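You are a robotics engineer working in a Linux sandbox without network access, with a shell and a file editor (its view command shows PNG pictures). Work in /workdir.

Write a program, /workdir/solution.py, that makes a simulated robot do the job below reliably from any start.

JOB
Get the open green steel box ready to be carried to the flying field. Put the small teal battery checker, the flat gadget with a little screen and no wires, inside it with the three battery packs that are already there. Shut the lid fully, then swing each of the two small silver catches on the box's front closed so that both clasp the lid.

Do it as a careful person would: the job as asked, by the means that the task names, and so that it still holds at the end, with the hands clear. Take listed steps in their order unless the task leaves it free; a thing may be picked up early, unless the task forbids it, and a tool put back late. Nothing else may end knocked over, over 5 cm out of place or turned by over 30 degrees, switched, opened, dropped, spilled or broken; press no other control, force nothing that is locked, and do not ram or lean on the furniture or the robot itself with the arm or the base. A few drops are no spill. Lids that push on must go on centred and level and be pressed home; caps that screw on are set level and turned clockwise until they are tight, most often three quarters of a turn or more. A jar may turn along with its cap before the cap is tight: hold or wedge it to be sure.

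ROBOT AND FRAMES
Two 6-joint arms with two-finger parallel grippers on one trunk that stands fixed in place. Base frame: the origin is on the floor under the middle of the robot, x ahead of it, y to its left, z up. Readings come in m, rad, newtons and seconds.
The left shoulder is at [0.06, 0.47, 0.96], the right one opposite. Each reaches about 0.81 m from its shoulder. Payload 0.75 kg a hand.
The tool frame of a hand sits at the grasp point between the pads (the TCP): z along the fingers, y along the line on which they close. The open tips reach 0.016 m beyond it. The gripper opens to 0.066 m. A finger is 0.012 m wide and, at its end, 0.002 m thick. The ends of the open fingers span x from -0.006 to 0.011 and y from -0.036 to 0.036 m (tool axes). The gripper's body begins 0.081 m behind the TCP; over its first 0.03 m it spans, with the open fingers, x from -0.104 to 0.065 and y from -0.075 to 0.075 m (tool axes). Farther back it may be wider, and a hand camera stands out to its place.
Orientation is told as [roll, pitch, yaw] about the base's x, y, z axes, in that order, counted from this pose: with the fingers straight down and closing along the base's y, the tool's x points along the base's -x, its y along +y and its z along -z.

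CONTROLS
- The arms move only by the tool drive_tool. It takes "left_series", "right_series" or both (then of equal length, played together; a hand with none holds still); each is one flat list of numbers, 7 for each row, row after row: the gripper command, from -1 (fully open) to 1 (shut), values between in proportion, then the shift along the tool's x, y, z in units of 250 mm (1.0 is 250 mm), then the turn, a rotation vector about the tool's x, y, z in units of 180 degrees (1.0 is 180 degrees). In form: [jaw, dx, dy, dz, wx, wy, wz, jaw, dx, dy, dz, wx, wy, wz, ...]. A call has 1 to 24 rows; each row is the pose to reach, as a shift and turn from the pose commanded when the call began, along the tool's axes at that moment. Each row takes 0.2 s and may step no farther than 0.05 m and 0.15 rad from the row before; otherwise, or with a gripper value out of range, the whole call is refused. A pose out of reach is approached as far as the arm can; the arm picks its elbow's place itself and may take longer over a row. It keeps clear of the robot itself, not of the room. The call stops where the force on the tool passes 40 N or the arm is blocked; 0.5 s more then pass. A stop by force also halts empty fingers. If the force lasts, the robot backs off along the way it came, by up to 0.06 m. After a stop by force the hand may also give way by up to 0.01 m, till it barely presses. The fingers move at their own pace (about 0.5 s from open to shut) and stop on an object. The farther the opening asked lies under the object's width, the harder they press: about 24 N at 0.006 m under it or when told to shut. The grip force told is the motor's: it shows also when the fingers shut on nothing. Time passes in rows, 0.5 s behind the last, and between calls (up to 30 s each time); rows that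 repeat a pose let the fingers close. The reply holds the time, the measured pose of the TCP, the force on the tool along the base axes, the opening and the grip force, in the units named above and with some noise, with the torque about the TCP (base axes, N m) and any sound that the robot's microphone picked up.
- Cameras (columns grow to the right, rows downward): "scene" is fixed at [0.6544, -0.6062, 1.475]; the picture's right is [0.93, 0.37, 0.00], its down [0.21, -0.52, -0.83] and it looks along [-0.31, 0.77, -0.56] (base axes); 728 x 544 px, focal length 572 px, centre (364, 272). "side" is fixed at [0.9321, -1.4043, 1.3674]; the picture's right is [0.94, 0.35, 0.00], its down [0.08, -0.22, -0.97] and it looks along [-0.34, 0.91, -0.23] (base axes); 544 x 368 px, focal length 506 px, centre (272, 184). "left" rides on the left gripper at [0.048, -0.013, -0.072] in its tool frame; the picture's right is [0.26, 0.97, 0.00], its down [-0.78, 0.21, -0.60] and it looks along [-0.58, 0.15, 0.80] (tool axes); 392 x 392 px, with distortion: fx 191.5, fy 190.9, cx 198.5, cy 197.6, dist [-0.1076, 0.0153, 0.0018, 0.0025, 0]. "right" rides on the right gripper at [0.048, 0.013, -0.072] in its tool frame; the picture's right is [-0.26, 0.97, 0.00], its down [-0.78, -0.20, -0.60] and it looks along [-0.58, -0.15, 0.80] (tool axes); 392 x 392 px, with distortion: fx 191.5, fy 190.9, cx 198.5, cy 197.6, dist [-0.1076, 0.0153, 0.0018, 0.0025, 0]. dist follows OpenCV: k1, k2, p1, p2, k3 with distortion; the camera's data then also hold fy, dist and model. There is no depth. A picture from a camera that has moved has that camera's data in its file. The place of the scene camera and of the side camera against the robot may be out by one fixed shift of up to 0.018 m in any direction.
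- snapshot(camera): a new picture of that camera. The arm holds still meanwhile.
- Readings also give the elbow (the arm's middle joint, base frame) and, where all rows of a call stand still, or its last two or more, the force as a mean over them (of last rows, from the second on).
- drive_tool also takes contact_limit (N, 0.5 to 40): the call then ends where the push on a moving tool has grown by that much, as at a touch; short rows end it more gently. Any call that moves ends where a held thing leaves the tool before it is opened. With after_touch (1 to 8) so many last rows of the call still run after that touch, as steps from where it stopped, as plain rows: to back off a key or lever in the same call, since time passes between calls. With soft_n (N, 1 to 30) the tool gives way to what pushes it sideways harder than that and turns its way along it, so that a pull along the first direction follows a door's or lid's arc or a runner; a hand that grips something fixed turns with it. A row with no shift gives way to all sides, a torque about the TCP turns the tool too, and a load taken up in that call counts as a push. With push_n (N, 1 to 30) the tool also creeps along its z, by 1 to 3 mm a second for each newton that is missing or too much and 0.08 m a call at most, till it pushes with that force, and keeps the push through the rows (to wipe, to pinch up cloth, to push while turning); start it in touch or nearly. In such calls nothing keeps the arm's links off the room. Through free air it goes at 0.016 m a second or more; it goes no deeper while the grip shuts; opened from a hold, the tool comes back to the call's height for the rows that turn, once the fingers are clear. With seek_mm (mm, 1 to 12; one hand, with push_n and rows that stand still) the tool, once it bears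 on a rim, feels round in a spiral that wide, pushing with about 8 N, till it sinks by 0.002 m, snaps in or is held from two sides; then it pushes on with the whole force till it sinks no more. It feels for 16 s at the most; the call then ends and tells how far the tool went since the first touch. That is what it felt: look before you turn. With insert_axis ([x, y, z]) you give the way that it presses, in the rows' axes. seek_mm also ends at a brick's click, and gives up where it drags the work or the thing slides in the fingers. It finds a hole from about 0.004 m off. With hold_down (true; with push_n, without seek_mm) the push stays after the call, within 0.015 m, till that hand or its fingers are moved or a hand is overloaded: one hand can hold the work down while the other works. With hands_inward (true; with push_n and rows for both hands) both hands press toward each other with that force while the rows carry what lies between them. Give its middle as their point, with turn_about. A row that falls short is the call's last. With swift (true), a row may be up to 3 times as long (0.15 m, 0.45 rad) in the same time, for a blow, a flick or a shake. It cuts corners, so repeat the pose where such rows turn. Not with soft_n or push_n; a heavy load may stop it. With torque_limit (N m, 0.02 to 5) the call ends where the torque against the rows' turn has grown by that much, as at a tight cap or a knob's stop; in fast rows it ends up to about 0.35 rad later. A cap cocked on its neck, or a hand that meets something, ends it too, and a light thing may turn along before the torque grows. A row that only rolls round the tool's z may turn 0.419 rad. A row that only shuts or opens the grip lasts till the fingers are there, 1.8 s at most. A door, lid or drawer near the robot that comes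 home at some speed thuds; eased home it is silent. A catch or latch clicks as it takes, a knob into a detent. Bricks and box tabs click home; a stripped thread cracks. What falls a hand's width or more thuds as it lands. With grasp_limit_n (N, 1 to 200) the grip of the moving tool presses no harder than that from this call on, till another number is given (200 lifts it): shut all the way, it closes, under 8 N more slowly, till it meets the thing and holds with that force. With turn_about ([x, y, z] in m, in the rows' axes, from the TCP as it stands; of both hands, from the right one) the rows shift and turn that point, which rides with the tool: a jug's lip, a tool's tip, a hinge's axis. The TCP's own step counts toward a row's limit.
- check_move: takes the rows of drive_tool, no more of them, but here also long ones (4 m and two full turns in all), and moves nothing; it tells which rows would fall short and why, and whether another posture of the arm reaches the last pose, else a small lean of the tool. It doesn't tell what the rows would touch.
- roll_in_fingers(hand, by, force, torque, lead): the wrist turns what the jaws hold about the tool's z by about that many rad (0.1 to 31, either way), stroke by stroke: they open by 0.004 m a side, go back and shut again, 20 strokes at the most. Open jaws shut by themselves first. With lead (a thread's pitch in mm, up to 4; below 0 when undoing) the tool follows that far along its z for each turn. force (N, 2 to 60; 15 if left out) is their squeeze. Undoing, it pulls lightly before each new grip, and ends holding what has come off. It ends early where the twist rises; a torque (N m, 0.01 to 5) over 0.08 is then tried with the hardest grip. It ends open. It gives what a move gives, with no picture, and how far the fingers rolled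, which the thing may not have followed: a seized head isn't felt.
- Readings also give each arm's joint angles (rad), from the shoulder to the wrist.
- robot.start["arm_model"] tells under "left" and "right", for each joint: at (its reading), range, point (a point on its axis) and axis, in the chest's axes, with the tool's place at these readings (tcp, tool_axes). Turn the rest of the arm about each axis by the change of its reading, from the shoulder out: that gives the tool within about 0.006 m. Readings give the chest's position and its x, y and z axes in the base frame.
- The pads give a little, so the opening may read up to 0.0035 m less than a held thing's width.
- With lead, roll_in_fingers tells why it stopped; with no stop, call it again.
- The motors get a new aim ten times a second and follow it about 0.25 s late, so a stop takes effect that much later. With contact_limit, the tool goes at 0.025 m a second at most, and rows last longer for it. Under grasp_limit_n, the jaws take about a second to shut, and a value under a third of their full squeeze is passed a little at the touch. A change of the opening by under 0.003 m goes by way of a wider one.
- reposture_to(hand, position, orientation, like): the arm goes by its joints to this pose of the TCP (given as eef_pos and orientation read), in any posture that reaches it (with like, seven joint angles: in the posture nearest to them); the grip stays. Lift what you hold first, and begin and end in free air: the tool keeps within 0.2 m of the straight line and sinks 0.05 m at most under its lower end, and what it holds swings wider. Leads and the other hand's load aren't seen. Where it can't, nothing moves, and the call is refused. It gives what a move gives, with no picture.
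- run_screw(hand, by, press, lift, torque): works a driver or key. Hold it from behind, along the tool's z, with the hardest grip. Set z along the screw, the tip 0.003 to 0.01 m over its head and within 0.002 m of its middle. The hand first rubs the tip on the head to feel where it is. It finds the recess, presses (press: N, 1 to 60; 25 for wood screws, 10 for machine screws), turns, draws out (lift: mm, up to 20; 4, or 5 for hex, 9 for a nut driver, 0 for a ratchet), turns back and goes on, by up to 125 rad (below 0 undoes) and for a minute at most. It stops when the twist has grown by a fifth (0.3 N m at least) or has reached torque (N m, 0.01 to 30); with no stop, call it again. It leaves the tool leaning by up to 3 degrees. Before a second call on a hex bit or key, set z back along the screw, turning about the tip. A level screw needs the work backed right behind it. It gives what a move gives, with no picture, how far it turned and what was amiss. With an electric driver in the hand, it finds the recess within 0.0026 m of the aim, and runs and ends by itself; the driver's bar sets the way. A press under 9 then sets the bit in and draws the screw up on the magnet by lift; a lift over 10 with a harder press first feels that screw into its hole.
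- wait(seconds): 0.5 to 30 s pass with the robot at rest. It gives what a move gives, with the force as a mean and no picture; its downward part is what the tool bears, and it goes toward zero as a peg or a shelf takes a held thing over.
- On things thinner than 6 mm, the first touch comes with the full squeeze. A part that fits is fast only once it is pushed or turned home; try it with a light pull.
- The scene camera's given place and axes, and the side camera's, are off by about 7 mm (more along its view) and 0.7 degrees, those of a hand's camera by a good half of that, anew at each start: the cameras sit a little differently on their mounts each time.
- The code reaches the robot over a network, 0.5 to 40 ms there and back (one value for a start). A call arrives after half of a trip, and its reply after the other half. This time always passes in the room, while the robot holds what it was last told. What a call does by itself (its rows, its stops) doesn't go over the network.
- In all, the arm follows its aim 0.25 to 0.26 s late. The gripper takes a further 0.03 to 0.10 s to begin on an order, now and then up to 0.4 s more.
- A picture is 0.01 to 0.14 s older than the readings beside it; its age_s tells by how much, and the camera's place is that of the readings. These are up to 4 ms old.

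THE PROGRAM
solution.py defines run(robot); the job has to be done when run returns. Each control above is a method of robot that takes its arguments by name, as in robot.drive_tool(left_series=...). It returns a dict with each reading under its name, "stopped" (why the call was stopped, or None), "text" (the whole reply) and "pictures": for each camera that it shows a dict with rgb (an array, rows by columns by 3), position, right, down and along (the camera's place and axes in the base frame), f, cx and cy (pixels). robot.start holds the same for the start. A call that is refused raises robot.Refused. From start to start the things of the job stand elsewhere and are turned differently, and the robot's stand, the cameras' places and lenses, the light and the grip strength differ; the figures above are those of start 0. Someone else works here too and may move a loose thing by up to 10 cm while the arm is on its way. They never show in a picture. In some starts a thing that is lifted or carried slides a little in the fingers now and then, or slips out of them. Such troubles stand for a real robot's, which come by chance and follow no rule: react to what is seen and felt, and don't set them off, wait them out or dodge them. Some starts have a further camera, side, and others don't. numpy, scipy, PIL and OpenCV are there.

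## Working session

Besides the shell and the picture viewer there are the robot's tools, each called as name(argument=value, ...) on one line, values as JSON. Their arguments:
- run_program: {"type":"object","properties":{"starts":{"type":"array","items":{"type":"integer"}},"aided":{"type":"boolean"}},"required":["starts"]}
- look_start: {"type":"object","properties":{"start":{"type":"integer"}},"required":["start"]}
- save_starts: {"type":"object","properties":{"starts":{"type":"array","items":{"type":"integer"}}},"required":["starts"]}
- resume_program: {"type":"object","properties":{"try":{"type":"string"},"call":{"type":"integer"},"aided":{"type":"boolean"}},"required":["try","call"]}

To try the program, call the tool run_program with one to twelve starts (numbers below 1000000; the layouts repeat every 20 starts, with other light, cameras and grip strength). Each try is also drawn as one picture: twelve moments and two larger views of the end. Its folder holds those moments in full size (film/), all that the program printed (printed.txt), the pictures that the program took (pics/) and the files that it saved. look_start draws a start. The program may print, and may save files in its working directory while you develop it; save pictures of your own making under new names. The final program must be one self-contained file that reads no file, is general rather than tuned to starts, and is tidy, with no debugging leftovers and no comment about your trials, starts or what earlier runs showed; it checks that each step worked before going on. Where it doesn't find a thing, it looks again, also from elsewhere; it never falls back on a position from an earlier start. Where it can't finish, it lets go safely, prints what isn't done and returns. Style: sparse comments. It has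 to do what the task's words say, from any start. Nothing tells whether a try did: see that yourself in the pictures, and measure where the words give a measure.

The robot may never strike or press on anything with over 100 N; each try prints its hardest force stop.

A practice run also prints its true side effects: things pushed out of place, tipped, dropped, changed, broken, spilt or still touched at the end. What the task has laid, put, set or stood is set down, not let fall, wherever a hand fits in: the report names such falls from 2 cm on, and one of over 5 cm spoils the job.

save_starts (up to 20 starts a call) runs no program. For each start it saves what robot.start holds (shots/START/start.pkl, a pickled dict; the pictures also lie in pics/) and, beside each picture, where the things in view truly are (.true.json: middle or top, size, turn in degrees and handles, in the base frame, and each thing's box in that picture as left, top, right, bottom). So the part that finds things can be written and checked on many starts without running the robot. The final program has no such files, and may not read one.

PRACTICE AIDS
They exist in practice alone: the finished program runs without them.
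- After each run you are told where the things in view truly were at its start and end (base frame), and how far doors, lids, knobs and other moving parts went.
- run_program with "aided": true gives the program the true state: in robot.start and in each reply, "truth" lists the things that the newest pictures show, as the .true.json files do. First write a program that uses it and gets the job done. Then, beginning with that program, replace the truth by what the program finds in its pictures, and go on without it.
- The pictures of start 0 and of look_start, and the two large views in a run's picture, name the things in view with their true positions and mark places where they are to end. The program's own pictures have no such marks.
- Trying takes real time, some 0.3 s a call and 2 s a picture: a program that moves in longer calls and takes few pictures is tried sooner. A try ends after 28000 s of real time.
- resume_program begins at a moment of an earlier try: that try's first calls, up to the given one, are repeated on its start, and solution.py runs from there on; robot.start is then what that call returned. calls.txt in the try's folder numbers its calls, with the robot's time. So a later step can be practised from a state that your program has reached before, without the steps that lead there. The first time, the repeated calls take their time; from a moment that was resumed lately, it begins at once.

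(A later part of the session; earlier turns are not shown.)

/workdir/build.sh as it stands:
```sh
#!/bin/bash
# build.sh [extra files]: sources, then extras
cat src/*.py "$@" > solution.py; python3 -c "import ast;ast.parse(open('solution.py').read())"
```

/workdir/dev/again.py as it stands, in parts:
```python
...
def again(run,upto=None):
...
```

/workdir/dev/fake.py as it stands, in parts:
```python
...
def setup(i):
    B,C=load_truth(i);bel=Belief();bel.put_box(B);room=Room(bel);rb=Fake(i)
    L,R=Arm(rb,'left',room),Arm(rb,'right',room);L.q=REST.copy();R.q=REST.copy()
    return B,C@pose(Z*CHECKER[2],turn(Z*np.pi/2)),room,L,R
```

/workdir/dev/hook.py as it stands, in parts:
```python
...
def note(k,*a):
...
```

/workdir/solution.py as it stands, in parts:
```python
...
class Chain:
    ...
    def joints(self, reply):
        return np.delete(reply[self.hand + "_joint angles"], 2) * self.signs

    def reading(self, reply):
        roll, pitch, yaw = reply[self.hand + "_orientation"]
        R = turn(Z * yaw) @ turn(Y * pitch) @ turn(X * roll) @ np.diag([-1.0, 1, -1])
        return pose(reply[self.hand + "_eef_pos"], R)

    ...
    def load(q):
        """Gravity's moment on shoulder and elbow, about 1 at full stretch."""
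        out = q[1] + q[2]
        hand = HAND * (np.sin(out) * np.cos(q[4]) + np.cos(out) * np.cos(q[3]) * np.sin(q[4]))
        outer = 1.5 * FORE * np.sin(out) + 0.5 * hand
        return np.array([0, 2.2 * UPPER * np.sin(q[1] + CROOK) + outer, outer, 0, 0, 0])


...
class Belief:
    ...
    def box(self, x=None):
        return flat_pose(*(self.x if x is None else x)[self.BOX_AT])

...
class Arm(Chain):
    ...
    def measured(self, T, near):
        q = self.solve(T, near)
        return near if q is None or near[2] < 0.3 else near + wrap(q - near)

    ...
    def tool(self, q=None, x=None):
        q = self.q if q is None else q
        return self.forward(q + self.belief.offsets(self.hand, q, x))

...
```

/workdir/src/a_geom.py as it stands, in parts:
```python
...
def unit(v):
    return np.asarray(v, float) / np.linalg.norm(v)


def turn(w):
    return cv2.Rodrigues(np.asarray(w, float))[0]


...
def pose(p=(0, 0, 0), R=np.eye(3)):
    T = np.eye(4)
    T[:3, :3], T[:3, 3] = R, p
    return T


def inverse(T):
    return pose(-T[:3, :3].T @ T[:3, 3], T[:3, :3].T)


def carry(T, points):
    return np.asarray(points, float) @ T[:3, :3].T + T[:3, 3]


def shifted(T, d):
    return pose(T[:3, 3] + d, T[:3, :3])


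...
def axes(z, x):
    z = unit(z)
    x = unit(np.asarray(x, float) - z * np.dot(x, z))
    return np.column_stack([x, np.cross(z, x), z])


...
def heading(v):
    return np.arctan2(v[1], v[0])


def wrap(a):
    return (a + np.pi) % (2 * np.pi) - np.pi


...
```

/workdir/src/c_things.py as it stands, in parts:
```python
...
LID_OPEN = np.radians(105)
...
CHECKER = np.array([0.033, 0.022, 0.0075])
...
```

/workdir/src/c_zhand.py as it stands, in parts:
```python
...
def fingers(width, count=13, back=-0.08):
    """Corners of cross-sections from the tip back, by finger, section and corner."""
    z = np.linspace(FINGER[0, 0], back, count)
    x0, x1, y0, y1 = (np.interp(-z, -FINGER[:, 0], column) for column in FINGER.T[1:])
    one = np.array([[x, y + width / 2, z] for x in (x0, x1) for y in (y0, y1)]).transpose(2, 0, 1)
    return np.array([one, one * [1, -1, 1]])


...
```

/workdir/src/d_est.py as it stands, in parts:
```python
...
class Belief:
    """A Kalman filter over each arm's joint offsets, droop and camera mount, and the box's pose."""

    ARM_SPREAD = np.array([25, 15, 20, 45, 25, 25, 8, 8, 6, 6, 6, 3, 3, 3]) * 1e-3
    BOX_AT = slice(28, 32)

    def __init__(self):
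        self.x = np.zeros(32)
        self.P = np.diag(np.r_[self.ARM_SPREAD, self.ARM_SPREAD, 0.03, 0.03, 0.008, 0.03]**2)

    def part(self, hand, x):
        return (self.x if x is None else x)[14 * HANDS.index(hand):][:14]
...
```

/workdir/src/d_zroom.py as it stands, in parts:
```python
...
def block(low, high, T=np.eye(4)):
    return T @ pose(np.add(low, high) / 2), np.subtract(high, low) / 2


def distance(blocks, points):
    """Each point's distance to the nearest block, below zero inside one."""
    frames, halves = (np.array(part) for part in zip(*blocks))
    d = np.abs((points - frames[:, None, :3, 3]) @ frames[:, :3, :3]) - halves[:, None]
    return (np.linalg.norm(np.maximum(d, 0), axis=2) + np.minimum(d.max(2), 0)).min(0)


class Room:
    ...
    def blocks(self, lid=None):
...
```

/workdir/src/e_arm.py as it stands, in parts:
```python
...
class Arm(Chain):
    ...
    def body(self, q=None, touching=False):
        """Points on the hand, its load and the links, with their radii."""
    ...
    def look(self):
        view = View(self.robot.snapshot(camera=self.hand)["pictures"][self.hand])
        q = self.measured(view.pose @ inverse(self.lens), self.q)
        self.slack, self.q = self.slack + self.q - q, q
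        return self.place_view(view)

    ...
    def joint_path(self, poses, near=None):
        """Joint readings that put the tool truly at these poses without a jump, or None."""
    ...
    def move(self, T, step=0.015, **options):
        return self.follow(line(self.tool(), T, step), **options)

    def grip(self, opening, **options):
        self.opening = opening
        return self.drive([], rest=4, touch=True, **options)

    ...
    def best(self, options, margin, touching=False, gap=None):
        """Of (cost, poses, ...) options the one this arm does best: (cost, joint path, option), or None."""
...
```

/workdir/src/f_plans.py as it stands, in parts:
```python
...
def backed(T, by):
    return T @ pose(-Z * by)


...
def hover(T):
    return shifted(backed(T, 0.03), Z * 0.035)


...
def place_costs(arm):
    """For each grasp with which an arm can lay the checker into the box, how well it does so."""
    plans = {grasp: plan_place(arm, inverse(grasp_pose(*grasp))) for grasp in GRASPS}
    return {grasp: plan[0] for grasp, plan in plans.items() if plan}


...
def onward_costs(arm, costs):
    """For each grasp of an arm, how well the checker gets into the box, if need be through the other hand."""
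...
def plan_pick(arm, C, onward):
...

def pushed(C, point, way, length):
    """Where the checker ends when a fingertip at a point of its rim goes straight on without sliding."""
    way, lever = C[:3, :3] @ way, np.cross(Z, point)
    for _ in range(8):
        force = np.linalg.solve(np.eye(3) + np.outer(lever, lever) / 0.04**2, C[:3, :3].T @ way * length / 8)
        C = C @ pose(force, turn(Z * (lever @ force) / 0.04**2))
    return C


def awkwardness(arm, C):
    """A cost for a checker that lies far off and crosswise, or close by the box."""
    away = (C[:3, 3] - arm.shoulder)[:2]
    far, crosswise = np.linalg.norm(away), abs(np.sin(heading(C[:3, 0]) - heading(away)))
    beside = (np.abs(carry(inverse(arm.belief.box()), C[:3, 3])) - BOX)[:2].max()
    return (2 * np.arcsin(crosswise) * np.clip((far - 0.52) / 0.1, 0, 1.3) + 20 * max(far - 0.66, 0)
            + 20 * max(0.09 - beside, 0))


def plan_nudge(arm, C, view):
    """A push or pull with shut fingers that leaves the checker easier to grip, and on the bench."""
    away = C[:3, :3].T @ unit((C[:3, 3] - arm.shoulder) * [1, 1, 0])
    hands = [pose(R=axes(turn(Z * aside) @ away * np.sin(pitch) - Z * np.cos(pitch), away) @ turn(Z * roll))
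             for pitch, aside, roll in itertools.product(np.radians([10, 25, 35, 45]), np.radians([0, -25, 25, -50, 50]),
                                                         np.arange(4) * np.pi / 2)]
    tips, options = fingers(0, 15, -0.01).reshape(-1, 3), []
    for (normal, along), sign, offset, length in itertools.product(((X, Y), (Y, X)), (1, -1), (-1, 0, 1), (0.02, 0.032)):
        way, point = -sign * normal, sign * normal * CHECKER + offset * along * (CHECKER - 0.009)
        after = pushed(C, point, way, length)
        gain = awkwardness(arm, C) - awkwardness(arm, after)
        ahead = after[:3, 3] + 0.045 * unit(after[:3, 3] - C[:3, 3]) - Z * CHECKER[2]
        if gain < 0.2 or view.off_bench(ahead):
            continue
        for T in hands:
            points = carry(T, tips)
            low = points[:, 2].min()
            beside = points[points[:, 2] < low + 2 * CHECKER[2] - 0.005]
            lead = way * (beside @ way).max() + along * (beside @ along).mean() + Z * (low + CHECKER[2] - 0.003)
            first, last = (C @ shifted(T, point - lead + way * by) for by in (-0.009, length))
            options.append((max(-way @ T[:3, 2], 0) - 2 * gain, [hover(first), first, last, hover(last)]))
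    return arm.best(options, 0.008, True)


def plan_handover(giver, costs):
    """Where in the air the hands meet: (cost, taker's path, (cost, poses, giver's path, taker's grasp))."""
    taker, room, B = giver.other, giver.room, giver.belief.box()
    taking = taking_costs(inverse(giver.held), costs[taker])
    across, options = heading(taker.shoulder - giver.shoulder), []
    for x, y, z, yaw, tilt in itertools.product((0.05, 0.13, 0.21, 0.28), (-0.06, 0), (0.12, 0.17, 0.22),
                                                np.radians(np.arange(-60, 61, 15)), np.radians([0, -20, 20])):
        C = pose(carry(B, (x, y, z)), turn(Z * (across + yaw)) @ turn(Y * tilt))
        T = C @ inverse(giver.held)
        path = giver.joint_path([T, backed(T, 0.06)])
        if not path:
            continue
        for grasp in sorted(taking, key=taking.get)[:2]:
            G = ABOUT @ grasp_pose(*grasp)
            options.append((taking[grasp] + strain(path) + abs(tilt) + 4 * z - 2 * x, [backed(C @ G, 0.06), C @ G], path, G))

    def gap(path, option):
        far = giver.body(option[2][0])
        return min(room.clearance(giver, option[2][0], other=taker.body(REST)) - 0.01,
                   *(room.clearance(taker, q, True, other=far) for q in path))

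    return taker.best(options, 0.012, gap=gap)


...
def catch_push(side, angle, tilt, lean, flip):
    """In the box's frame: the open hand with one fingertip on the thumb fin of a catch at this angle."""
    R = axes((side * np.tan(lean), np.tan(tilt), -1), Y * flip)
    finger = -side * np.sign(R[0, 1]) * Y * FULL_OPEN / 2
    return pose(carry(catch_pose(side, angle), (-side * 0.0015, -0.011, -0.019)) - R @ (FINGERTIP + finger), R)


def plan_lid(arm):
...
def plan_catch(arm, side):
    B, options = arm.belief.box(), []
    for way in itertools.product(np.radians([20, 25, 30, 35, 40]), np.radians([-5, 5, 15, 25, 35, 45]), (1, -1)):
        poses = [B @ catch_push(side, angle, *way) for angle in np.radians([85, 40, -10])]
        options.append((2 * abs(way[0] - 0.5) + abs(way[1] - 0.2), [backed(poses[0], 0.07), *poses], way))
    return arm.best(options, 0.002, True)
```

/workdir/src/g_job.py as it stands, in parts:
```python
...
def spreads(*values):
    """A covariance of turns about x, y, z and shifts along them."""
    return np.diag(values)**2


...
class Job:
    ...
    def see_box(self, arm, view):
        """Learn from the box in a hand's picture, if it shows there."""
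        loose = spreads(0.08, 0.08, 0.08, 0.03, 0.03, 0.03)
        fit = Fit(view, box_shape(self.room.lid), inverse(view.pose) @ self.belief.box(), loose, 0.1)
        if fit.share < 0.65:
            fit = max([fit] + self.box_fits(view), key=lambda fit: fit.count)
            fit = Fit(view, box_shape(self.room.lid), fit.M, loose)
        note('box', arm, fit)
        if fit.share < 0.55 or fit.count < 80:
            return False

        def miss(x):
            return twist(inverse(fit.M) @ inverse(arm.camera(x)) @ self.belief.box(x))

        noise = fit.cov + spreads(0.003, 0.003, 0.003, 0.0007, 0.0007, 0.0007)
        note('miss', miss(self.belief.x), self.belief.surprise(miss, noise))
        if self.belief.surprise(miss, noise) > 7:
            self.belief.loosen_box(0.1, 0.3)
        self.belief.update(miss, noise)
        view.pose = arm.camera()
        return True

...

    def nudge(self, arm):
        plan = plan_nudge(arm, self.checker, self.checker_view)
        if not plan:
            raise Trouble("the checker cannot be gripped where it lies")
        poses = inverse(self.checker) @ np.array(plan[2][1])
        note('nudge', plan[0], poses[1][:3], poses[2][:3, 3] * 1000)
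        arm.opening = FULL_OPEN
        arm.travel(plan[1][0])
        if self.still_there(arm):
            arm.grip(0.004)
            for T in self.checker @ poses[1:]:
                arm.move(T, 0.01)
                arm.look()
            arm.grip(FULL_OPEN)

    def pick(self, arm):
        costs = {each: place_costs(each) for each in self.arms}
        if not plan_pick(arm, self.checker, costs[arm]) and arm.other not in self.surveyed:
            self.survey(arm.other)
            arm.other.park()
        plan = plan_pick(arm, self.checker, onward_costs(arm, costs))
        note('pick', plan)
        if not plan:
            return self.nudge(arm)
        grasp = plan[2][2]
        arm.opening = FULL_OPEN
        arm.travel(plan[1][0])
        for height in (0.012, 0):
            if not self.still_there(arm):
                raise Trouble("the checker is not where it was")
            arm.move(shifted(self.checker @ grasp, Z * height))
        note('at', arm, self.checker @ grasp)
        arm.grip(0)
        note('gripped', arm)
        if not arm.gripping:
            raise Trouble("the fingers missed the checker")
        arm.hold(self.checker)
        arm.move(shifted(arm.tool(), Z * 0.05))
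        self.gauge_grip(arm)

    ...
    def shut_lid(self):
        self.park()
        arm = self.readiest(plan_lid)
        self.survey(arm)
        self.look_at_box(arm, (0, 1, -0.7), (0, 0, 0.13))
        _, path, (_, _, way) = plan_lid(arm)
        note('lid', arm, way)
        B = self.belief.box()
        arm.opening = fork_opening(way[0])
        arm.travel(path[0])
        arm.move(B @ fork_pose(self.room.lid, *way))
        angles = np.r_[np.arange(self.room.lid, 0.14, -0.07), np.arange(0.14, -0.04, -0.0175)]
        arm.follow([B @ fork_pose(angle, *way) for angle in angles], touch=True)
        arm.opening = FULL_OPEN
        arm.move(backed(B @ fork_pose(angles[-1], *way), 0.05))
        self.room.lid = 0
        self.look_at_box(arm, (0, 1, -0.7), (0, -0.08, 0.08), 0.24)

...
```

```bash
cd /workdir && grep -v "miss\|box\| 0\.[0-5][0-9] " runs/008_start7/notes.txt | cut -c1-150 | head -30; cat dev/p3.py; cat > dev/l2.py <<'E'
from dev.fake import *
for i in range(20):
    B,C,room,L,R=setup(i);a=(C[:3,3]-R.shoulder)[:2]
    print(i,'dist %.3f'%np.linalg.norm(a),'cross %.0f'%np.degrees(abs(wrap(2*(heading(C[:3,0])-heading(a)))/2)),'inbox',carry(inverse(B),C[:3,3])*1000,'box',B[:3,3]*1000,'%.0f'%np.degrees(heading(B[:3,0])))
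E
python3 -m dev.l2
```

```text
[11] lying 0.99 73 [ 725.8 -204.8  753.2] yaw 86 ([0.723, -0.213, 0.761], 176.0, 0)
[19] pick None
[19] nudge -0.2932475726230279 [[-0.3  0.9  0.3  0.0]
 [ 0.6  0.4 -0.6  0.0]
 [-0.7 -0.0 -0.7  0.0]] [23.1 14.0 13.0]
[23] lying 1.00 64 [ 682.3 -121.9  753.9] yaw 88 ([0.68, -0.129, 0.761], 178.0, 0)
[23] pick None
[23] nudge -0.26355995785830333 [[-0.4  0.9  0.3 -0.0]
 [ 0.7  0.5 -0.5  0.0]
 [-0.6 -0.0 -0.8  0.0]] [-8.3 14.3 13.7]
[26] lying 0.89 68 [ 684.5 -122.1  755.0] yaw 88 ([0.68, -0.129, 0.761], 178.0, 0)
[26] lying 0.68 50 [ 687.1 -118.1  752.2] yaw 87 ([0.68, -0.129, 0.761], 178.0, 0)
[36] lying 1.00 58 [686.1 -86.0 754.1] yaw 82 ([0.684, -0.092, 0.761], 172.0, 0)
[36] pick None
[36] nudge 0.3916252720522885 [[-0.4  0.8  0.4 -0.1]
 [ 0.5  0.6 -0.5  0.0]
 [-0.7 -0.0 -0.7  0.0]] [-9.9 14.5 13.0]
[39] lying 0.89 68 [689.5 -85.1 755.0] yaw 82 ([0.684, -0.092, 0.761], 172.0, 0)
[39] lying 0.88 67 [689.6 -85.0 755.0] yaw 82 ([0.684, -0.092, 0.761], 172.0, 0)
[50] lying 0.98 57 [693.6 -47.0 751.6] yaw 79 ([0.691, -0.054, 0.761], 169.0, 0)
[50] pick None
[50] trouble the checker cannot be gripped where it lies
[52] lying 1.00 72 [693.2 -47.7 753.8] yaw 79 ([0.691, -0.054, 0.761], 169.0, 0)
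[52] lying 1.00 72 [693.3 -47.8 753.8] yaw 79 ([0.691, -0.054, 0.761], 169.0, 0)
[52] pick None
[52] trouble the checker cannot be gripped where it lies
[55] lying 0.99 71 [693.0 -48.0 753.6] yaw 79 ([0.691, -0.054, 0.761], 169.0, 0)
[55] lying 0.96 69 [693.1 -47.9 753.4] yaw 79 ([0.691, -0.054, 0.761], 169.0, 0)
[55] pick None
[55] trouble the checker cannot be gripped where it lies
from dev.fake import *
class V:
    def off_bench(s,p): return False
_p=pushed
for i in (0,4,7,9,16):
    B,C,room,L,R=setup(i);costs={a:place_costs(a) for a in(L,R)};on=onward_costs(R,costs)
    for k in range(3):
        t=time.time();p=plan_pick(R,C,on);away=C[:2,3]-R.shoulder[:2]
        print(i,'far %.3f'%np.linalg.norm(away),'off %.0f'%np.degrees(wrap(2*(heading(C[:3,0])-heading(away)))/2),'awk %.1f'%awkwardness(R,C),p and round(p[0],1))
        n=plan_nudge(R,C,V())
        if not n: print('  none');break
        a,b=[carry(inverse(C)@T,FINGERTIP) for T in n[2][1][1:3]];w=unit(b-a);l=np.linalg.norm(b-a)-0.009
        al=np.abs(np.cross(Z,w));pt=-w*CHECKER+al*np.round(a@al/((CHECKER-.009)@al))*(CHECKER-.009)
        print('   nudge',pt*1000,w,round(l,3),'pitch %.0f'%np.degrees(np.arccos(-n[2][1][1][2,2])),'pull' if (C[:3,:3]@w)[:2]@away<0 else 'push','%.1fs'%(time.time()-t));C=pushed(C,pt,w,l)
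0 dist 0.697 cross 55 inbox [240.9883  27.4524   7.5000] box [461.0000 102.0000 750.0000] -52
1 dist 0.373 cross 78 inbox [243.3459  61.8043   7.5000] box [ 338.0000 -291.0000  750.0000] -83
2 dist 0.650 cross 2 inbox [ 379.8652 -196.1897    7.5000] box [471.0000 154.0000 750.0000] -36
3 dist 0.688 cross 9 inbox [384.6907 -57.0797   7.5000] box [411.0000 141.0000 750.0000] -40
4 dist 0.660 cross 75 inbox [ 412.0313 -111.5624    7.5000] box [427.0000 110.0000 750.0000] -39
5 dist 0.610 cross 25 inbox [ 425.0140 -181.8354    7.5000] box [402.0000 144.0000 750.0000] -37
6 dist 0.672 cross 21 inbox [251.7300 -33.9411   7.5000] box [502.0000  42.0000 750.0000] -45
7 dist 0.711 cross 65 inbox [386.7874 -74.2462   7.5000] box [502.0000 113.0000 750.0000] -45
8 dist 0.498 cross 10 inbox [308.8962 129.4145   7.5000] box [421.0000  33.0000 750.0000] -95
9 dist 0.670 cross 60 inbox [393.8182 -52.7561   7.5000] box [424.0000 163.0000 750.0000] -47
10 dist 0.460 cross 56 inbox [344.9700  62.0300   7.5000] box [445.0000   5.0000 750.0000] -91
11 dist 0.373 cross 49 inbox [413.6875  73.4822   7.5000] box [ 363.0000 -142.0000  750.0000] -92
12 dist 0.455 cross 53 inbox [307.5341  55.1707   7.5000] box [424.0000  50.0000 750.0000] -93
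13 dist 0.662 cross 10 inbox [352.4541 -83.9172   7.5000] box [436.0000 205.0000 750.0000] -47
14 dist 0.687 cross 34 inbox [284.6215  11.4289   7.5000] box [472.0000  78.0000 750.0000] -51
15 dist 0.536 cross 76 inbox [242.1764  75.0971   7.5000] box [406.0000  60.0000 750.0000] -84
16 dist 0.674 cross 73 inbox [205.0610  -9.8995   7.5000] box [467.0000  78.0000 750.0000] -45
17 dist 0.633 cross 7 inbox [346.0935 -70.5357   7.5000] box [416.0000  98.0000 750.0000] -42
18 dist 0.450 cross 23 inbox [352.6352  25.4634   7.5000] box [433.0000  34.0000 750.0000] -86
19 dist 0.621 cross 24 inbox [372.7008 -41.8818   7.5000] box [411.0000 129.0000 750.0000] -51
```

```bash
cd /workdir && grep -n -B3 -A12 "fork_pose(a" runs/006_start0/solution.py | tail -40 | cut -c1-200; cat > dev/l3.py <<'E'
from dev.again import *
np.set_printoptions(precision=1,suppress=True,linewidth=200,floatmode='fixed')
for run,calls in (('008_start10',(37,38)),('008_start16',(60,61))):
    d=glob.glob(f'/workdir/runs/{run}*')[0];st,log=pickle.load(open(d+'/log.pkl','rb'))
    ns,job=again(run,calls[1]+3)
    for c in calls:
        n,kw,r=log[c-1];h='left' if 'left_series' in kw else 'right';a=job.arms[h=='right']
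        q=a.measured(a.reading(r),a.joints(r));T=ns['inverse'](job.belief.box())@a.tool(q)
        w=r[h+'_gripper_width']
        print(run,c,[ns['carry'](T,ns['FINGERTIP']+s*ns['Y']*w/2)*1000 for s in (1,-1)])
E
python3 -m dev.l3
```

```text
813-    return min((0.024 + 0.016 * np.tan(slope)) / np.cos(slope), FULL_OPEN)
814-
815-
816:def fork_pose(angle, slopes, lean, flip):
817-    """The hand astride the lid's tab; from steeper than upright down, the lower finger bears it."""
818-    slope = np.interp(angle, (0.1, LID_OPEN), slopes[::-1])
819-    depth = np.interp(angle, (0.1, 0.25), (0.0115, 0.017))
820-    opening = fork_opening(slopes)
821-    play = (opening * np.cos(slope) - depth * abs(np.tan(slope))) / 2
822-    rise = np.interp(angle, (1.2, LID_OPEN), (play, 0)) - depth * np.tan(slope) / 2
823-    tips = TAB + (0.008 * np.sin(lean), depth + opening / 2 * abs(np.sin(slope)), rise)
824-    R = axes((np.tan(lean), np.cos(slope), -np.sin(slope)), X * flip)
825-    return lid_pose(angle) @ pose(tips - R @ FINGERTIP, R)
826-
827-
828-def backed(T, by):
--
852-        B=bel.box();see(L,L.face(carry(B,(0,-0.06,0.08)),B[:3,:3]@way,0.26))
853-    print(bel.x*1000);B=bel.box()
854-    A=np.radians([105,80,60,40,20,8,0])
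855:    opts=[(abs(l)*.5+abs(f+.1)+abs(e-.7)*2,[B@fork_pose(a,(f,e),l,s) for a in A],(f,e),l,s) for l in np.radians(np.arange(-50,51,10)) for f in np.radians([-50,-40,-30,-15,0,15]) for e in np.radian
856-    b=L.best(opts,0.006,gap=lambda path,o:min(room.clearance(L,q,True,a) for q,a in zip(path,A)));way=b[2][2:];print(way)
857-    F=lambda a:B@fork_pose(np.radians(a),*way)
858-    L.opening=fork_opening(way[0]);L.travel(L.joint_path([backed(F(105),0.05)],b[1][0])[0]);L.look();L.move(F(105));L.look()
859-    prev=105
860-    for a in(60,20,8,3,0,-2):
861-        L.follow([F(k) for k in np.linspace(prev,a,int((prev-a)/(4 if a>10 else 1))+1)[1:]],touch=True);rep(L,F(a));prev=a
862-        L.look();print(a,_truth(robot,'safety box lid')['now'])
863-    robot.snapshot(camera='scene')
864-    L.opening=FULL_OPEN;L.move(backed(F(-2),0.05));room.lid=0;L.look();print(_truth(robot,'safety box lid')['now'])
865-    for way in((0.3,0.5,-1),(0,1,-1)):
866-        B=bel.box();see(L,L.face(carry(B,(0,-0.08,0.08)),B[:3,:3]@way,0.24))
867-    robot.snapshot(camera='scene')
008_start10 37 [array([ -4.8, -92.7, 157.7]), array([ -5.1, -48.3, 206.6])]
008_start10 38 [array([  -5.5, -103.7,   97.0]), array([ -5.6, -68.1, 152.6])]
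008_start16 60 [array([  2.0, -62.0, 181.6]), array([  1.8, -94.3, 152.9])]
008_start16 61 [array([  4.2, -77.9, 134.3]), array([   4.4, -101.6,   98.5])]
```

```bash
cd /workdir && cat > dev/p6.py <<'E'
from dev.fake import *
B,C,room,L,R=setup(1);room.lid=0
rows=[]
for way in itertools.product(np.radians([10,15,20, 25, 30, 35, 40]), np.radians([-25,-15,-5, 5, 15, 25, 35, 45,55]), (1, -1)):
    poses = [B @ catch_push(1, angle, *way) for angle in np.radians([85, 40, -10])]
    poses=[backed(poses[0],0.07)]+poses
    p=R.joint_path(poses)
    if p:
        out=[]
        for q in p:
            pts,rad=R.body(q,True);bl=room.blocks()+[block((-0.06, -0.06, -0.2), (0.06, 0.06, 0.03), pose(R.shoulder))]
            d=[(distance([b],pts)-rad).min() for b in bl];out.append('%d:%.0f'%(np.argmin(d),min(d)*1000))
        print(np.degrees(way[:2]),way[2],out,'q2 %.2f q4 %.2f'%(max(q[2] for q in p),max(q[4] for q in p)))
for i in range(20):
    B,C,room,L,R=setup(i);room.lid=0;print(i,[[ (lambda p:p and round(p[0],1))(plan_catch(a,s)) for a in(L,R)] for s in(-1,1)],end=' ');room.lid=LID_OPEN;print([(lambda p:p and round(p[0],1))(plan_lid(a)) for a in(L,R)])
E
python3 -m dev.p6 | sed 's/np.float64//g'
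```

```text
[ 10.0000 -25.0000] 1 ['15:-9', '15:-4', '15:-3', '15:-2'] q2 2.79 q4 1.02
[ 10.0000 -25.0000] -1 ['15:41', '2:6', '10:-2', '2:-4'] q2 2.77 q4 1.02
[ 10.0000 -15.0000] 1 ['15:-6', '15:-8', '15:-7', '15:-5'] q2 2.81 q4 0.95
[ 10.0000 -15.0000] -1 ['15:36', '2:2', '12:-2', '2:-2'] q2 2.78 q4 0.94
[10.0000 -5.0000] -1 ['15:31', '10:5', '12:-2', '2:-1'] q2 2.79 q4 0.92
[10.0000  5.0000] 1 ['15:-2', '15:-9', '15:-9', '15:-9'] q2 2.78 q4 0.99
[10.0000  5.0000] -1 ['15:31', '10:9', '12:-2', '2:-4'] q2 2.76 q4 0.99
[10.0000 15.0000] 1 ['15:9', '15:-4', '15:-9', '15:-9'] q2 2.74 q4 1.11
[10.0000 15.0000] -1 ['15:35', '10:3', '2:-5', '2:-5'] q2 2.72 q4 1.10
[10.0000 25.0000] 1 ['15:38', '11:1', '12:-3', '12:-3'] q2 2.68 q4 1.24
[10.0000 25.0000] -1 ['15:50', '10:-2', '2:-4', '2:-4'] q2 2.66 q4 1.23
[10.0000 35.0000] 1 ['11:42', '12:-2', '2:-4', '2:-4'] q2 2.60 q4 1.36
[10.0000 35.0000] -1 ['11:43', '2:-3', '2:-3', '2:-3'] q2 2.58 q4 1.35
[10.0000 45.0000] 1 ['11:25', '2:-5', '2:-5', '2:-5'] q2 2.52 q4 1.47
[10.0000 45.0000] -1 ['11:26', '10:-3', '2:-4', '2:-4'] q2 2.50 q4 1.47
[10.0000 55.0000] 1 ['12:6', '2:-5', '13:-5', '2:-5'] q2 2.43 q4 1.59
[10.0000 55.0000] -1 ['12:6', '10:-3', '2:-5', '2:-5'] q2 2.41 q4 1.59
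[ 15.0000 -25.0000] 1 ['15:-23', '15:-14', '15:-13', '15:-11'] q2 2.84 q4 1.00
[ 15.0000 -25.0000] -1 ['15:27', '2:7', '12:1', '2:-3'] q2 2.83 q4 0.99
[ 15.0000 -15.0000] 1 ['15:-19', '15:-17', '15:-17', '15:-15'] q2 2.87 q4 0.91
[ 15.0000 -15.0000] -1 ['15:22', '2:3', '12:-1', '12:-1'] q2 2.85 q4 0.90
[15.0000 -5.0000] -1 ['15:17', '10:7', '12:-1', '12:-2'] q2 2.85 q4 0.87
[15.0000  5.0000] 1 ['15:-13', '15:-17', '15:-18', '15:-17'] q2 2.85 q4 0.96
[15.0000  5.0000] -1 ['15:17', '12:10', '12:-3', '2:-2'] q2 2.83 q4 0.95
[15.0000 15.0000] 1 ['15:4', '15:-9', '15:-13', '15:-18'] q2 2.80 q4 1.09
[15.0000 15.0000] -1 ['15:20', '11:4', '2:-2', '2:-2'] q2 2.78 q4 1.08
[15.0000 25.0000] 1 ['15:32', '11:0', '11:-2', '15:-10'] q2 2.73 q4 1.22
[15.0000 25.0000] -1 ['15:40', '11:-2', '2:-4', '2:-4'] q2 2.71 q4 1.21
[15.0000 35.0000] 1 ['11:42', '11:-1', '11:-3', '11:-2'] q2 2.64 q4 1.34
[15.0000 35.0000] -1 ['11:43', '2:-4', '2:-5', '2:-5'] q2 2.63 q4 1.33
[15.0000 45.0000] 1 ['11:25', '11:-3', '2:-1', '11:-1'] q2 2.55 q4 1.46
[15.0000 45.0000] -1 ['11:26', '2:-5', '2:-5', '2:-5'] q2 2.54 q4 1.45
[15.0000 55.0000] 1 ['11:8', '2:-3', '13:-7', '13:-8'] q2 2.46 q4 1.58
[15.0000 55.0000] -1 ['12:7', '2:-4', '2:-4', '2:-5'] q2 2.44 q4 1.58
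[ 20.0000 -25.0000] -1 ['15:15', '2:7', '12:1', '12:1'] q2 2.88 q4 0.98
[20.0000  5.0000] -1 ['15:4', '12:11', '12:-2', '12:0'] q2 2.89 q4 0.92
[20.0000 15.0000] 1 ['15:-1', '15:-13', '15:-18', '15:-24'] q2 2.85 q4 1.08
[20.0000 15.0000] -1 ['15:8', '11:4', '12:-2', '12:-1'] q2 2.83 q4 1.07
[20.0000 25.0000] 1 ['15:26', '11:0', '15:-4', '15:-15'] q2 2.78 q4 1.20
[20.0000 25.0000] -1 ['15:31', '11:-3', '11:-2', '12:-0'] q2 2.76 q4 1.20
[20.0000 35.0000] 1 ['11:44', '11:-1', '11:-2', '15:-2'] q2 2.69 q4 1.32
[20.0000 35.0000] -1 ['11:43', '11:-0', '2:-1', '2:-1'] q2 2.67 q4 1.32
[20.0000 45.0000] 1 ['11:27', '11:-3', '13:-2', '13:-3'] q2 2.59 q4 1.44
[20.0000 45.0000] -1 ['11:26', '2:-4', '2:-4', '2:-4'] q2 2.57 q4 1.44
[20.0000 55.0000] 1 ['11:11', '11:-3', '13:-8', '13:-13'] q2 2.49 q4 1.56
[20.0000 55.0000] -1 ['12:9', '2:-5', '2:-5', '2:-5'] q2 2.47 q4 1.56
[25.0000 15.0000] -1 ['15:1', '11:5', '11:-1', '12:3'] q2 2.89 q4 1.08
[25.0000 25.0000] 1 ['15:19', '15:-4', '15:-9', '15:-21'] q2 2.83 q4 1.20
[25.0000 25.0000] -1 ['15:24', '11:-3', '11:-1', '11:0'] q2 2.81 q4 1.20
[25.0000 35.0000] 1 ['15:37', '11:-1', '11:-1', '15:-7'] q2 2.73 q4 1.31
[25.0000 35.0000] -1 ['11:45', '11:-1', '11:-0', '12:-1'] q2 2.72 q4 1.31
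[25.0000 45.0000] 1 ['11:31', '11:-3', '13:-5', '13:-6'] q2 2.63 q4 1.42
[25.0000 45.0000] -1 ['11:27', '11:-1', '11:-2', '11:-2'] q2 2.61 q4 1.42
[25.0000 55.0000] 1 ['11:15', '11:-3', '13:-10', '13:-15'] q2 2.52 q4 1.54
[25.0000 55.0000] -1 ['11:10', '2:-3', '13:-4', '13:-6'] q2 2.50 q4 1.54
[30.0000 25.0000] 1 ['15:12', '15:-10', '15:-14', '15:-27'] q2 2.88 q4 1.21
[30.0000 25.0000] -1 ['15:18', '11:-2', '11:-1', '11:1'] q2 2.86 q4 1.20
[30.0000 35.0000] 1 ['15:24', '11:3', '13:-3', '15:-12'] q2 2.78 q4 1.30
[30.0000 35.0000] -1 ['15:40', '11:-1', '11:-0', '13:-1'] q2 2.76 q4 1.30
[30.0000 45.0000] 1 ['11:36', '11:-0', '13:-8', '13:-9'] q2 2.67 q4 1.41
[30.0000 45.0000] -1 ['11:31', '11:-1', '11:-2', '13:-2'] q2 2.65 q4 1.41
[30.0000 55.0000] 1 ['11:21', '13:-3', '13:-12', '13:-17'] q2 2.55 q4 1.52
[30.0000 55.0000] -1 ['11:14', '11:-2', '13:-9', '13:-8'] q2 2.53 q4 1.52
[35.0000 35.0000] 1 ['15:11', '15:-1', '15:-6', '15:-19'] q2 2.82 q4 1.30
[35.0000 35.0000] -1 ['15:27', '11:1', '13:-2', '13:-4'] q2 2.81 q4 1.30
[35.0000 45.0000] 1 ['13:39', '13:-2', '13:-11', '13:-12'] q2 2.71 q4 1.39
[35.0000 45.0000] -1 ['11:36', '11:-1', '13:-4', '13:-6'] q2 2.69 q4 1.40
[35.0000 55.0000] 1 ['13:26', '13:-4', '13:-14', '13:-20'] q2 2.58 q4 1.51
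[35.0000 55.0000] -1 ['11:20', '11:-1', '13:-11', '13:-11'] q2 2.57 q4 1.51
[40.0000 35.0000] 1 ['15:1', '15:-7', '15:-13', '15:-26'] q2 2.86 q4 1.30
[40.0000 35.0000] -1 ['15:14', '13:4', '13:-5', '13:-8'] q2 2.85 q4 1.30
[40.0000 45.0000] 1 ['15:33', '13:-4', '13:-14', '13:-15'] q2 2.75 q4 1.39
[40.0000 45.0000] -1 ['13:39', '13:-1', '13:-7', '13:-10'] q2 2.73 q4 1.39
[40.0000 55.0000] 1 ['13:24', '13:-6', '13:-17', '13:-22'] q2 2.62 q4 1.49
[40.0000 55.0000] -1 ['13:26', '13:-4', '13:-13', '13:-16'] q2 2.60 q4 1.49
0 [[(0.5), (0.5)], [(1.3), (0.6)]] [(0.7), None]
1 [[None, (0.9)], [None, None]] [None, (0.9)]
2 [[(0.4), (0.7)], [(1.4), (0.6)]] [(0.5), None]
3 [[(0.6), (0.7)], [(1.1), (0.6)]] [(0.5), None]
4 [[(0.5), (0.6)], [(1.5), (0.7)]] [(0.5), None]
5 [[(0.6), (0.7)], [(1.2), (0.6)]] [(0.4), None]
6 [[(0.5), (0.5)], [None, (0.7)]] [(0.8), None]
7 [[(0.5), (0.5)], [(1.8), (0.6)]] [(0.7), None]
8 [[(0.5), (1.2)], [(0.5), (0.5)]] [(1.5), (2.0)]
9 [[(0.5), (0.8)], [(0.8), (0.6)]] [(0.5), None]
10 [[(0.5), (0.9)], [(0.8), (0.5)]] [(2.4), (2.4)]
11 [[(0.5), (0.5)], [None, (0.5)]] [None, (0.8)]
12 [[(0.5), (1.3)], [(0.5), (0.5)]] [(1.5), None]
13 [[(0.5), (1.3)], [(0.6), (0.5)]] [(0.5), None]
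14 [[(0.5), (0.5)], [(1.6), (0.6)]] [(0.7), None]
15 [[(0.5), (1.0)], [(0.6), (0.5)]] [(1.0), None]
16 [[(0.5), (0.5)], [(1.9), (0.7)]] [(0.6), None]
17 [[(0.6), (0.6)], [(1.5), (0.8)]] [(0.5), None]
18 [[(0.5), (0.9)], [(0.7), (0.5)]] [(1.4), None]
19 [[(0.6), (0.7)], [(0.9), (0.5)]] [(0.5), None]
```

```bash
cd /workdir && python3 - <<'E'
import re
def sub(f,a,b):
    s=open(f).read();assert s.count(a)==1,(f,a,s.count(a));open(f,'w').write(s.replace(a,b))
def between(f,a,b,new):
    s=open(f).read();i=s.index(a);j=s.index(b,i) if b else len(s);open(f,'w').write(s[:i]+new+s[j:])
sub('src/d_est.py','[25, 15, 20, 45, 25, 25, 8, 8, 6, 6, 6, 3, 3, 3]','[25, 15, 20, 50, 25, 45, 8, 8, 7, 7, 7, 4, 4, 4]')
between('src/f_plans.py','def pushed(','def awkwardness','')
between('src/f_plans.py','def plan_nudge(','def plan_handover','''def plan_drag(arm, C, view):
    """A stroke of the shut fingertips on the checker's top that draws it to where it is easier to grip."""
    away, options = unit((C[:3, 3] - arm.shoulder) * [1, 1, 0]), []
    hands = [axes(turn(Z * aside) @ away * np.sin(pitch) - Z * np.cos(pitch), away * flip)
             for pitch, aside, flip in itertools.product(np.radians([10, 25, 35, 45, 55]), np.radians([0, -30, 30]), (1, -1))]
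    for yaw, length in itertools.product(np.arange(18) * np.pi / 9, (0.03, 0.05, 0.07, 0.09)):
        way = turn(Z * yaw) @ away
        gain = awkwardness(arm, C) - awkwardness(arm, shifted(C, way * length))
        ahead = [C[:3, 3] + way * (length + 0.035) + np.cross(Z, way) * aside - Z * CHECKER[2] for aside in (-0.03, 0, 0.03)]
        if gain < 0.2 or any(map(view.off_bench, ahead)):
            continue
        for R in hands:
            tips = fingers(0)[0, 0] @ R.T
            first = pose(C[:3, 3] + Z * (CHECKER[2] - 0.005) - tips[tips[:, 2].argmin()], R)
            last = shifted(first, way * length)
            options.append((8 * length - 2 * gain - R[2, 2], [hover(first), first, last, hover(last)]))
    return arm.best(options, 0.008, True)


''')
sub('src/f_plans.py','np.radians([20, 25, 30, 35, 40]), np.radians([-5, 5, 15, 25, 35, 45])','np.radians([20, 25, 30, 35, 40]), np.radians(np.arange(-25, 46, 10))')
sub('src/f_plans.py','return arm.best(options, 0.002, True)','return arm.best(options, 0.002, True) or arm.best(options, -0.003, True)')
g='src/g_job.py'
sub(g,'def nudge(self, arm):\n        plan = plan_nudge','def drag(self, arm):\n        plan = plan_drag')
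sub(g,'return self.nudge(arm)','return self.drag(arm)')
sub(g,"                arm.move(T, 0.01)\n                arm.look()\n","                arm.move(T, 0.01, touch=True)\n                note('at', arm, T)\n                arm.look()\n")
sub(g,'if fit.share < 0.55 or fit.count < 80:','if fit.share < 0.6 or fit.count < 140:')
sub(g,'spreads(0.003, 0.003, 0.003, 0.0007, 0.0007, 0.0007)','spreads(0.005, 0.005, 0.005, 0.001, 0.001, 0.001)')
sub(g,'np.r_[np.arange(self.room.lid, 0.14, -0.07), np.arange(0.14, -0.04, -0.0175)]','np.r_[np.arange(self.room.lid, 0.14, -0.07), np.arange(0.14, -0.04, -0.008)]')
E
./build.sh dev/hook.py; cat > dev/p3.py <<'E'
from dev.fake import *
class V:
    def off_bench(s,p): return False
for i in (0,4,7,9,16):
    B,C,room,L,R=setup(i);costs={a:place_costs(a) for a in(L,R)};on=onward_costs(R,costs)
    for k in range(2):
        t=time.time();p=plan_pick(R,C,on);away=C[:2,3]-R.shoulder[:2]
        print(i,'far %.3f'%np.linalg.norm(away),'awk %.1f'%awkwardness(R,C),p and round(p[0],1))
        if k: break
        n=plan_drag(R,C,V())
        if not n: print('  none');break
        a,b=n[2][1][1:3];d=b[:3,3]-a[:3,3]
        print('   drag',d*1000,'pitch %.0f'%np.degrees(np.arccos(-a[2,2])),'%.1fs'%(time.time()-t));C=shifted(C,d)
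E
python3 -m dev.p3
```

```text
0 far 0.697 awk 3.2 6.7
   drag [-73.7673 -51.5596   0.0000] pitch 45 0.2s
0 far 0.607 awk 1.7 5.3
4 far 0.660 awk 3.4 7.5
   drag [-84.1423 -31.9386   0.0000] pitch 35 0.2s
4 far 0.570 awk 1.3 5.6
7 far 0.711 awk 4.0 None
   drag [-85.1900  29.0287   0.0000] pitch 45 0.3s
7 far 0.645 awk 2.6 5.7
9 far 0.670 awk 2.9 6.5
   drag [-79.8458 -41.5289   0.0000] pitch 35 0.2s
9 far 0.580 awk 1.3 5.6
16 far 0.674 awk 4.3 7.5
  none
```

run_program(starts=[7,1,6], aided=true)

```text
start 7: the program crashed; ended at 91 s after 55 calls; force stops 0; side effects: none; picture: runs/010_start7/film.png
truly, at the start (base frame, m): battery checker middle [0.723, -0.213, 0.761], turned 176.0 degrees; battery safety box middle [0.502, 0.113, 0.805], turned -45.0 degrees; safety box lid middle [0.585, 0.197, 0.952], turned to 105.0 degrees (shut 0.0, open 105.0); left box catch middle [0.366, 0.109, 0.823], turned to 60.0 degrees (shut 0.0, open 60.0); right box catch middle [0.498, -0.023, 0.823], turned to 60.0 degrees (shut 0.0, open 60.0); battery pack middle [0.438, 0.153, 0.77], turned -44.0 degrees; battery pack middle [0.463, 0.186, 0.765], turned -45.0 degrees; battery pack middle [0.488, 0.219, 0.765], turned -46.0 degrees; red battery wire middle [0.49, 0.096, 0.761]; red battery wire middle [0.507, 0.134, 0.761]; black battery wire middle [0.497, 0.103, 0.761]; black battery wire middle [0.515, 0.142, 0.761]
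truly, at the end (base frame, m): battery checker middle [0.726, -0.121, 0.761], turned 172.0 degrees; battery safety box middle [0.502, 0.113, 0.805], turned -45.0 degrees; safety box lid middle [0.585, 0.197, 0.952], turned to 105.0 degrees (shut 0.0, open 105.0); left box catch middle [0.366, 0.109, 0.823], turned to 60.0 degrees (shut 0.0, open 60.0); right box catch middle [0.498, -0.023, 0.823], turned to 60.0 degrees (shut 0.0, open 60.0); battery pack middle [0.87, -0.01, 0.766], turned 48.0 degrees; battery pack middle [0.831, 0.032, 0.764], turned 41.0 degrees; orange pack's plug middle [0.525, 0.069, 0.757], turned -134.0 degrees; pitch stick middle [0.794, 0.109, 0.804], turned to 0.0 degrees (shut -25.0, open 25.0); purple pack's plug middle [0.542, 0.107, 0.757], turned -135.0 degrees; pitch stick gimbal middle [0.794, 0.109, 0.786], turned to -0.0 degrees (shut -22.0, open 22.0); flux brush middle [0.955, -0.142, 0.758], turned 133.0 degrees; red battery wire middle [0.49, 0.096, 0.761]; black battery wire middle [0.497, 0.103, 0.761]; radio controller middle [0.767, 0.146, 0.769], turned -39.0 degrees; throttle stick middle [0.72, 0.158, 0.802], turned to -25.0 degrees (shut -25.0, open 25.0)
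truly, parts that move: safety box lid turns from 0 (shut) to 105 (open) degrees: 105 at the start, 105 to 105 on the way, 105 at the end; left box catch turns from 0 (shut) to 60 (open) degrees: 60 at the start, 60 to 60 on the way, 60 at the end; right box catch turns from 0 (shut) to 60 (open) degrees: 60 at the start, 60 to 60 on the way, 60 at the end; rear right motor turns from 0 (shut) to 360 (open) degrees: -0 at the start, -0 to -0 on the way, -0 at the end; front battery strap turns from -20 (shut) to 20 (open) degrees: 0 at the start, 0 to 0 on the way, 0 at the end; rear battery strap turns from -20 (shut) to 20 (open) degrees: 0 at the start, 0 to 0 on the way, 0 at the end; front right motor turns from 0 (shut) to 360 (open) degrees: -0 at the start, -0 to -0 on the way, -0 at the end; carton lid turns from 0 (shut) to 150 (open) degrees: -0 at the start, -0 to -0 on the way, -0 at the end
Trying again: the checker cannot be gripped where it lies.
Trying again: the checker cannot be gripped where it lies.
Trying again: the checker cannot be gripped where it lies.
Trying again: the checker cannot be gripped where it lies.
Trying again: the checker cannot be gripped where it lies.
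Trying again: the checker cannot be gripped where it lies.
Trying again: the checker cannot be gripped where it lies.
Trying again: the checker cannot be gripped where it lies.
Trying again: the checker cannot be gripped where it lies.
Trying again: the checker cannot be gripped where it lies.
Trying again: the checker cannot be gripped where it lies.
Trying again: the checker cannot be gripped where it lies.
Trying again: the checker cannot be gripped where it lies.
Traceback (most recent call last):
  File "solution.py", line 1385, in run
    try: _run(spy)
         ~~~~^^^^^
  File "solution.py", line 1345, in run
    job.stow_checker()
    ~~~~~~~~~~~~~~~~^^
  File "solution.py", line 1289, in stow_checker
    raise Trouble("the checker could not be put into the box")
<run_path>.Trouble: the checker could not be put into the box

start 1: the program ran to its end; ended at 143 s after 70 calls; force stops 0; side effects: none; picture: runs/010_start1/film.png
truly, at the start (base frame, m): battery checker middle [0.429, -0.525, 0.761], turned -176.0 degrees; battery safety box middle [0.338, -0.291, 0.805], turned -83.0 degrees; safety box lid middle [0.455, -0.276, 0.952], turned to 105.0 degrees (shut 0.0, open 105.0); left box catch middle [0.228, -0.211, 0.823], turned to 60.0 degrees (shut 0.0, open 60.0); right box catch middle [0.251, -0.396, 0.823], turned to 60.0 degrees (shut 0.0, open 60.0); orange pack's plug middle [0.329, -0.34, 0.757], turned -172.0 degrees; red battery wire middle [0.318, -0.297, 0.761]; black battery wire middle [0.328, -0.296, 0.761]; purple pack's plug middle [0.366, -0.321, 0.757], turned -173.0 degrees; red battery wire middle [0.355, -0.277, 0.761]; black battery wire middle [0.365, -0.276, 0.761]; green pack's plug middle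 [0.403, -0.305, 0.757], turned -174.0 degrees; battery pack middle [0.312, -0.221, 0.77], turned -82.0 degrees; red battery wire middle [0.393, -0.261, 0.761]; black battery wire middle [0.404, -0.26, 0.761]
truly, at the end (base frame, m): battery checker middle [0.365, -0.389, 0.764], turned 9.0 degrees; battery safety box middle [0.347, -0.292, 0.805], turned -81.0 degrees; safety box lid middle [0.344, -0.292, 0.862], turned to -0.0 degrees (shut 0.0, open 105.0); left box catch middle [0.234, -0.214, 0.827], turned to 0.0 degrees (shut 0.0, open 60.0); right box catch middle [0.263, -0.4, 0.827], turned to 0.0 degrees (shut 0.0, open 60.0); red battery wire middle [0.363, -0.277, 0.761]; pitch stick gimbal middle [0.589, -0.434, 0.786], turned to -0.0 degrees (shut -22.0, open 22.0); battery pack middle [0.56, -0.515, 0.764], turned -4.0 degrees; battery pack middle [0.318, -0.222, 0.77], turned -80.0 degrees
truly, parts that move: safety box lid turns from 0 (shut) to 105 (open) degrees: 105 at the start, -0 to 105 on the way, -0 at the end; left box catch turns from 0 (shut) to 60 (open) degrees: 60 at the start, -0 to 60 on the way, 0 at the end; right box catch turns from 0 (shut) to 60 (open) degrees: 60 at the start, -0 to 60 on the way, 0 at the end; pitch stick gimbal turns from -22 (shut) to 22 (open) degrees: -0 at the start, -0 to -0 on the way, -0 at the end; pitch stick turns from -25 (shut) to 25 (open) degrees: 0 at the start, 0 to 0 on the way, 0 at the end; throttle stick gimbal turns from -22 (shut) to 22 (open) degrees: -0 at the start, -0 to -0 on the way, -0 at the end

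start 6: the program ran to its end; ended at 229 s after 99 calls; force stops 0; side effects: none; picture: runs/010_start6/film.png
truly, at the start (base frame, m): battery checker middle [0.656, -0.16, 0.761], turned -42.0 degrees; battery safety box middle [0.502, 0.042, 0.805], turned -45.0 degrees; safety box lid middle [0.585, 0.126, 0.952], turned to 105.0 degrees (shut 0.0, open 105.0); left box catch middle [0.366, 0.038, 0.823], turned to 60.0 degrees (shut 0.0, open 60.0); right box catch middle [0.498, -0.094, 0.823], turned to 60.0 degrees (shut 0.0, open 60.0); battery pack middle [0.438, 0.082, 0.77], turned -44.0 degrees; battery pack middle [0.463, 0.115, 0.765], turned -45.0 degrees; battery pack middle [0.488, 0.148, 0.765], turned -46.0 degrees
truly, at the end (base frame, m): battery checker middle [0.568, -0.029, 0.764], turned 45.0 degrees; battery safety box middle [0.5, 0.044, 0.805], turned -46.0 degrees; safety box lid middle [0.498, 0.042, 0.862], turned to -0.0 degrees (shut 0.0, open 105.0); left box catch middle [0.363, 0.042, 0.827], turned to 0.0 degrees (shut 0.0, open 60.0); right box catch middle [0.496, -0.093, 0.827], turned to -0.0 degrees (shut 0.0, open 60.0); yellow propeller middle [0.415, 0.5, 0.784], turned -45.0 degrees; rear right motor middle [0.427, 0.494, 0.772], turned to -0.0 degrees (shut 0.0, open 360.0); carton lid middle [0.296, 0.722, 0.844], turned to -0.0 degrees (shut 0.0, open 150.0); front battery strap middle [0.505, 0.55, 0.796], turned to 0.0 degrees (shut -20.0, open 20.0); rear battery strap middle [0.48, 0.579, 0.786], turned to 0.0 degrees (shut -20.0, open 20.0); racing drone middle [0.494, 0.567, 0.782], turned 73.0 degrees; purple propeller middle [0.488, 0.659, 0.784], turned -45.0 degrees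; front right motor middle [0.554, 0.456, 0.772], turned to -0.0 degrees (shut 0.0, open 360.0); rear left motor middle [0.476, 0.666, 0.772], turned to -0.0 degrees (shut 0.0, open 360.0); parts carton middle [0.293, 0.723, 0.796], turned 83.0 degrees
truly, parts that move: safety box lid turns from 0 (shut) to 105 (open) degrees: 105 at the start, -0 to 105 on the way, -0 at the end; left box catch turns from 0 (shut) to 60 (open) degrees: 60 at the start, -0 to 60 on the way, 0 at the end; right box catch turns from 0 (shut) to 60 (open) degrees: 60 at the start, -0 to 60 on the way, -0 at the end; rear right motor turns from 0 (shut) to 360 (open) degrees: -0 at the start, -0 to -0 on the way, -0 at the end; carton lid turns from 0 (shut) to 150 (open) degrees: -0 at the start, -0 to -0 on the way, -0 at the end; front battery strap turns from -20 (shut) to 20 (open) degrees: 0 at the start, 0 to 0 on the way, 0 at the end; rear battery strap turns from -20 (shut) to 20 (open) degrees: 0 at the start, 0 to 0 on the way, 0 at the end; front right motor turns from 0 (shut) to 360 (open) degrees: -0 at the start, -0 to -0 on the way, -0 at the end
```

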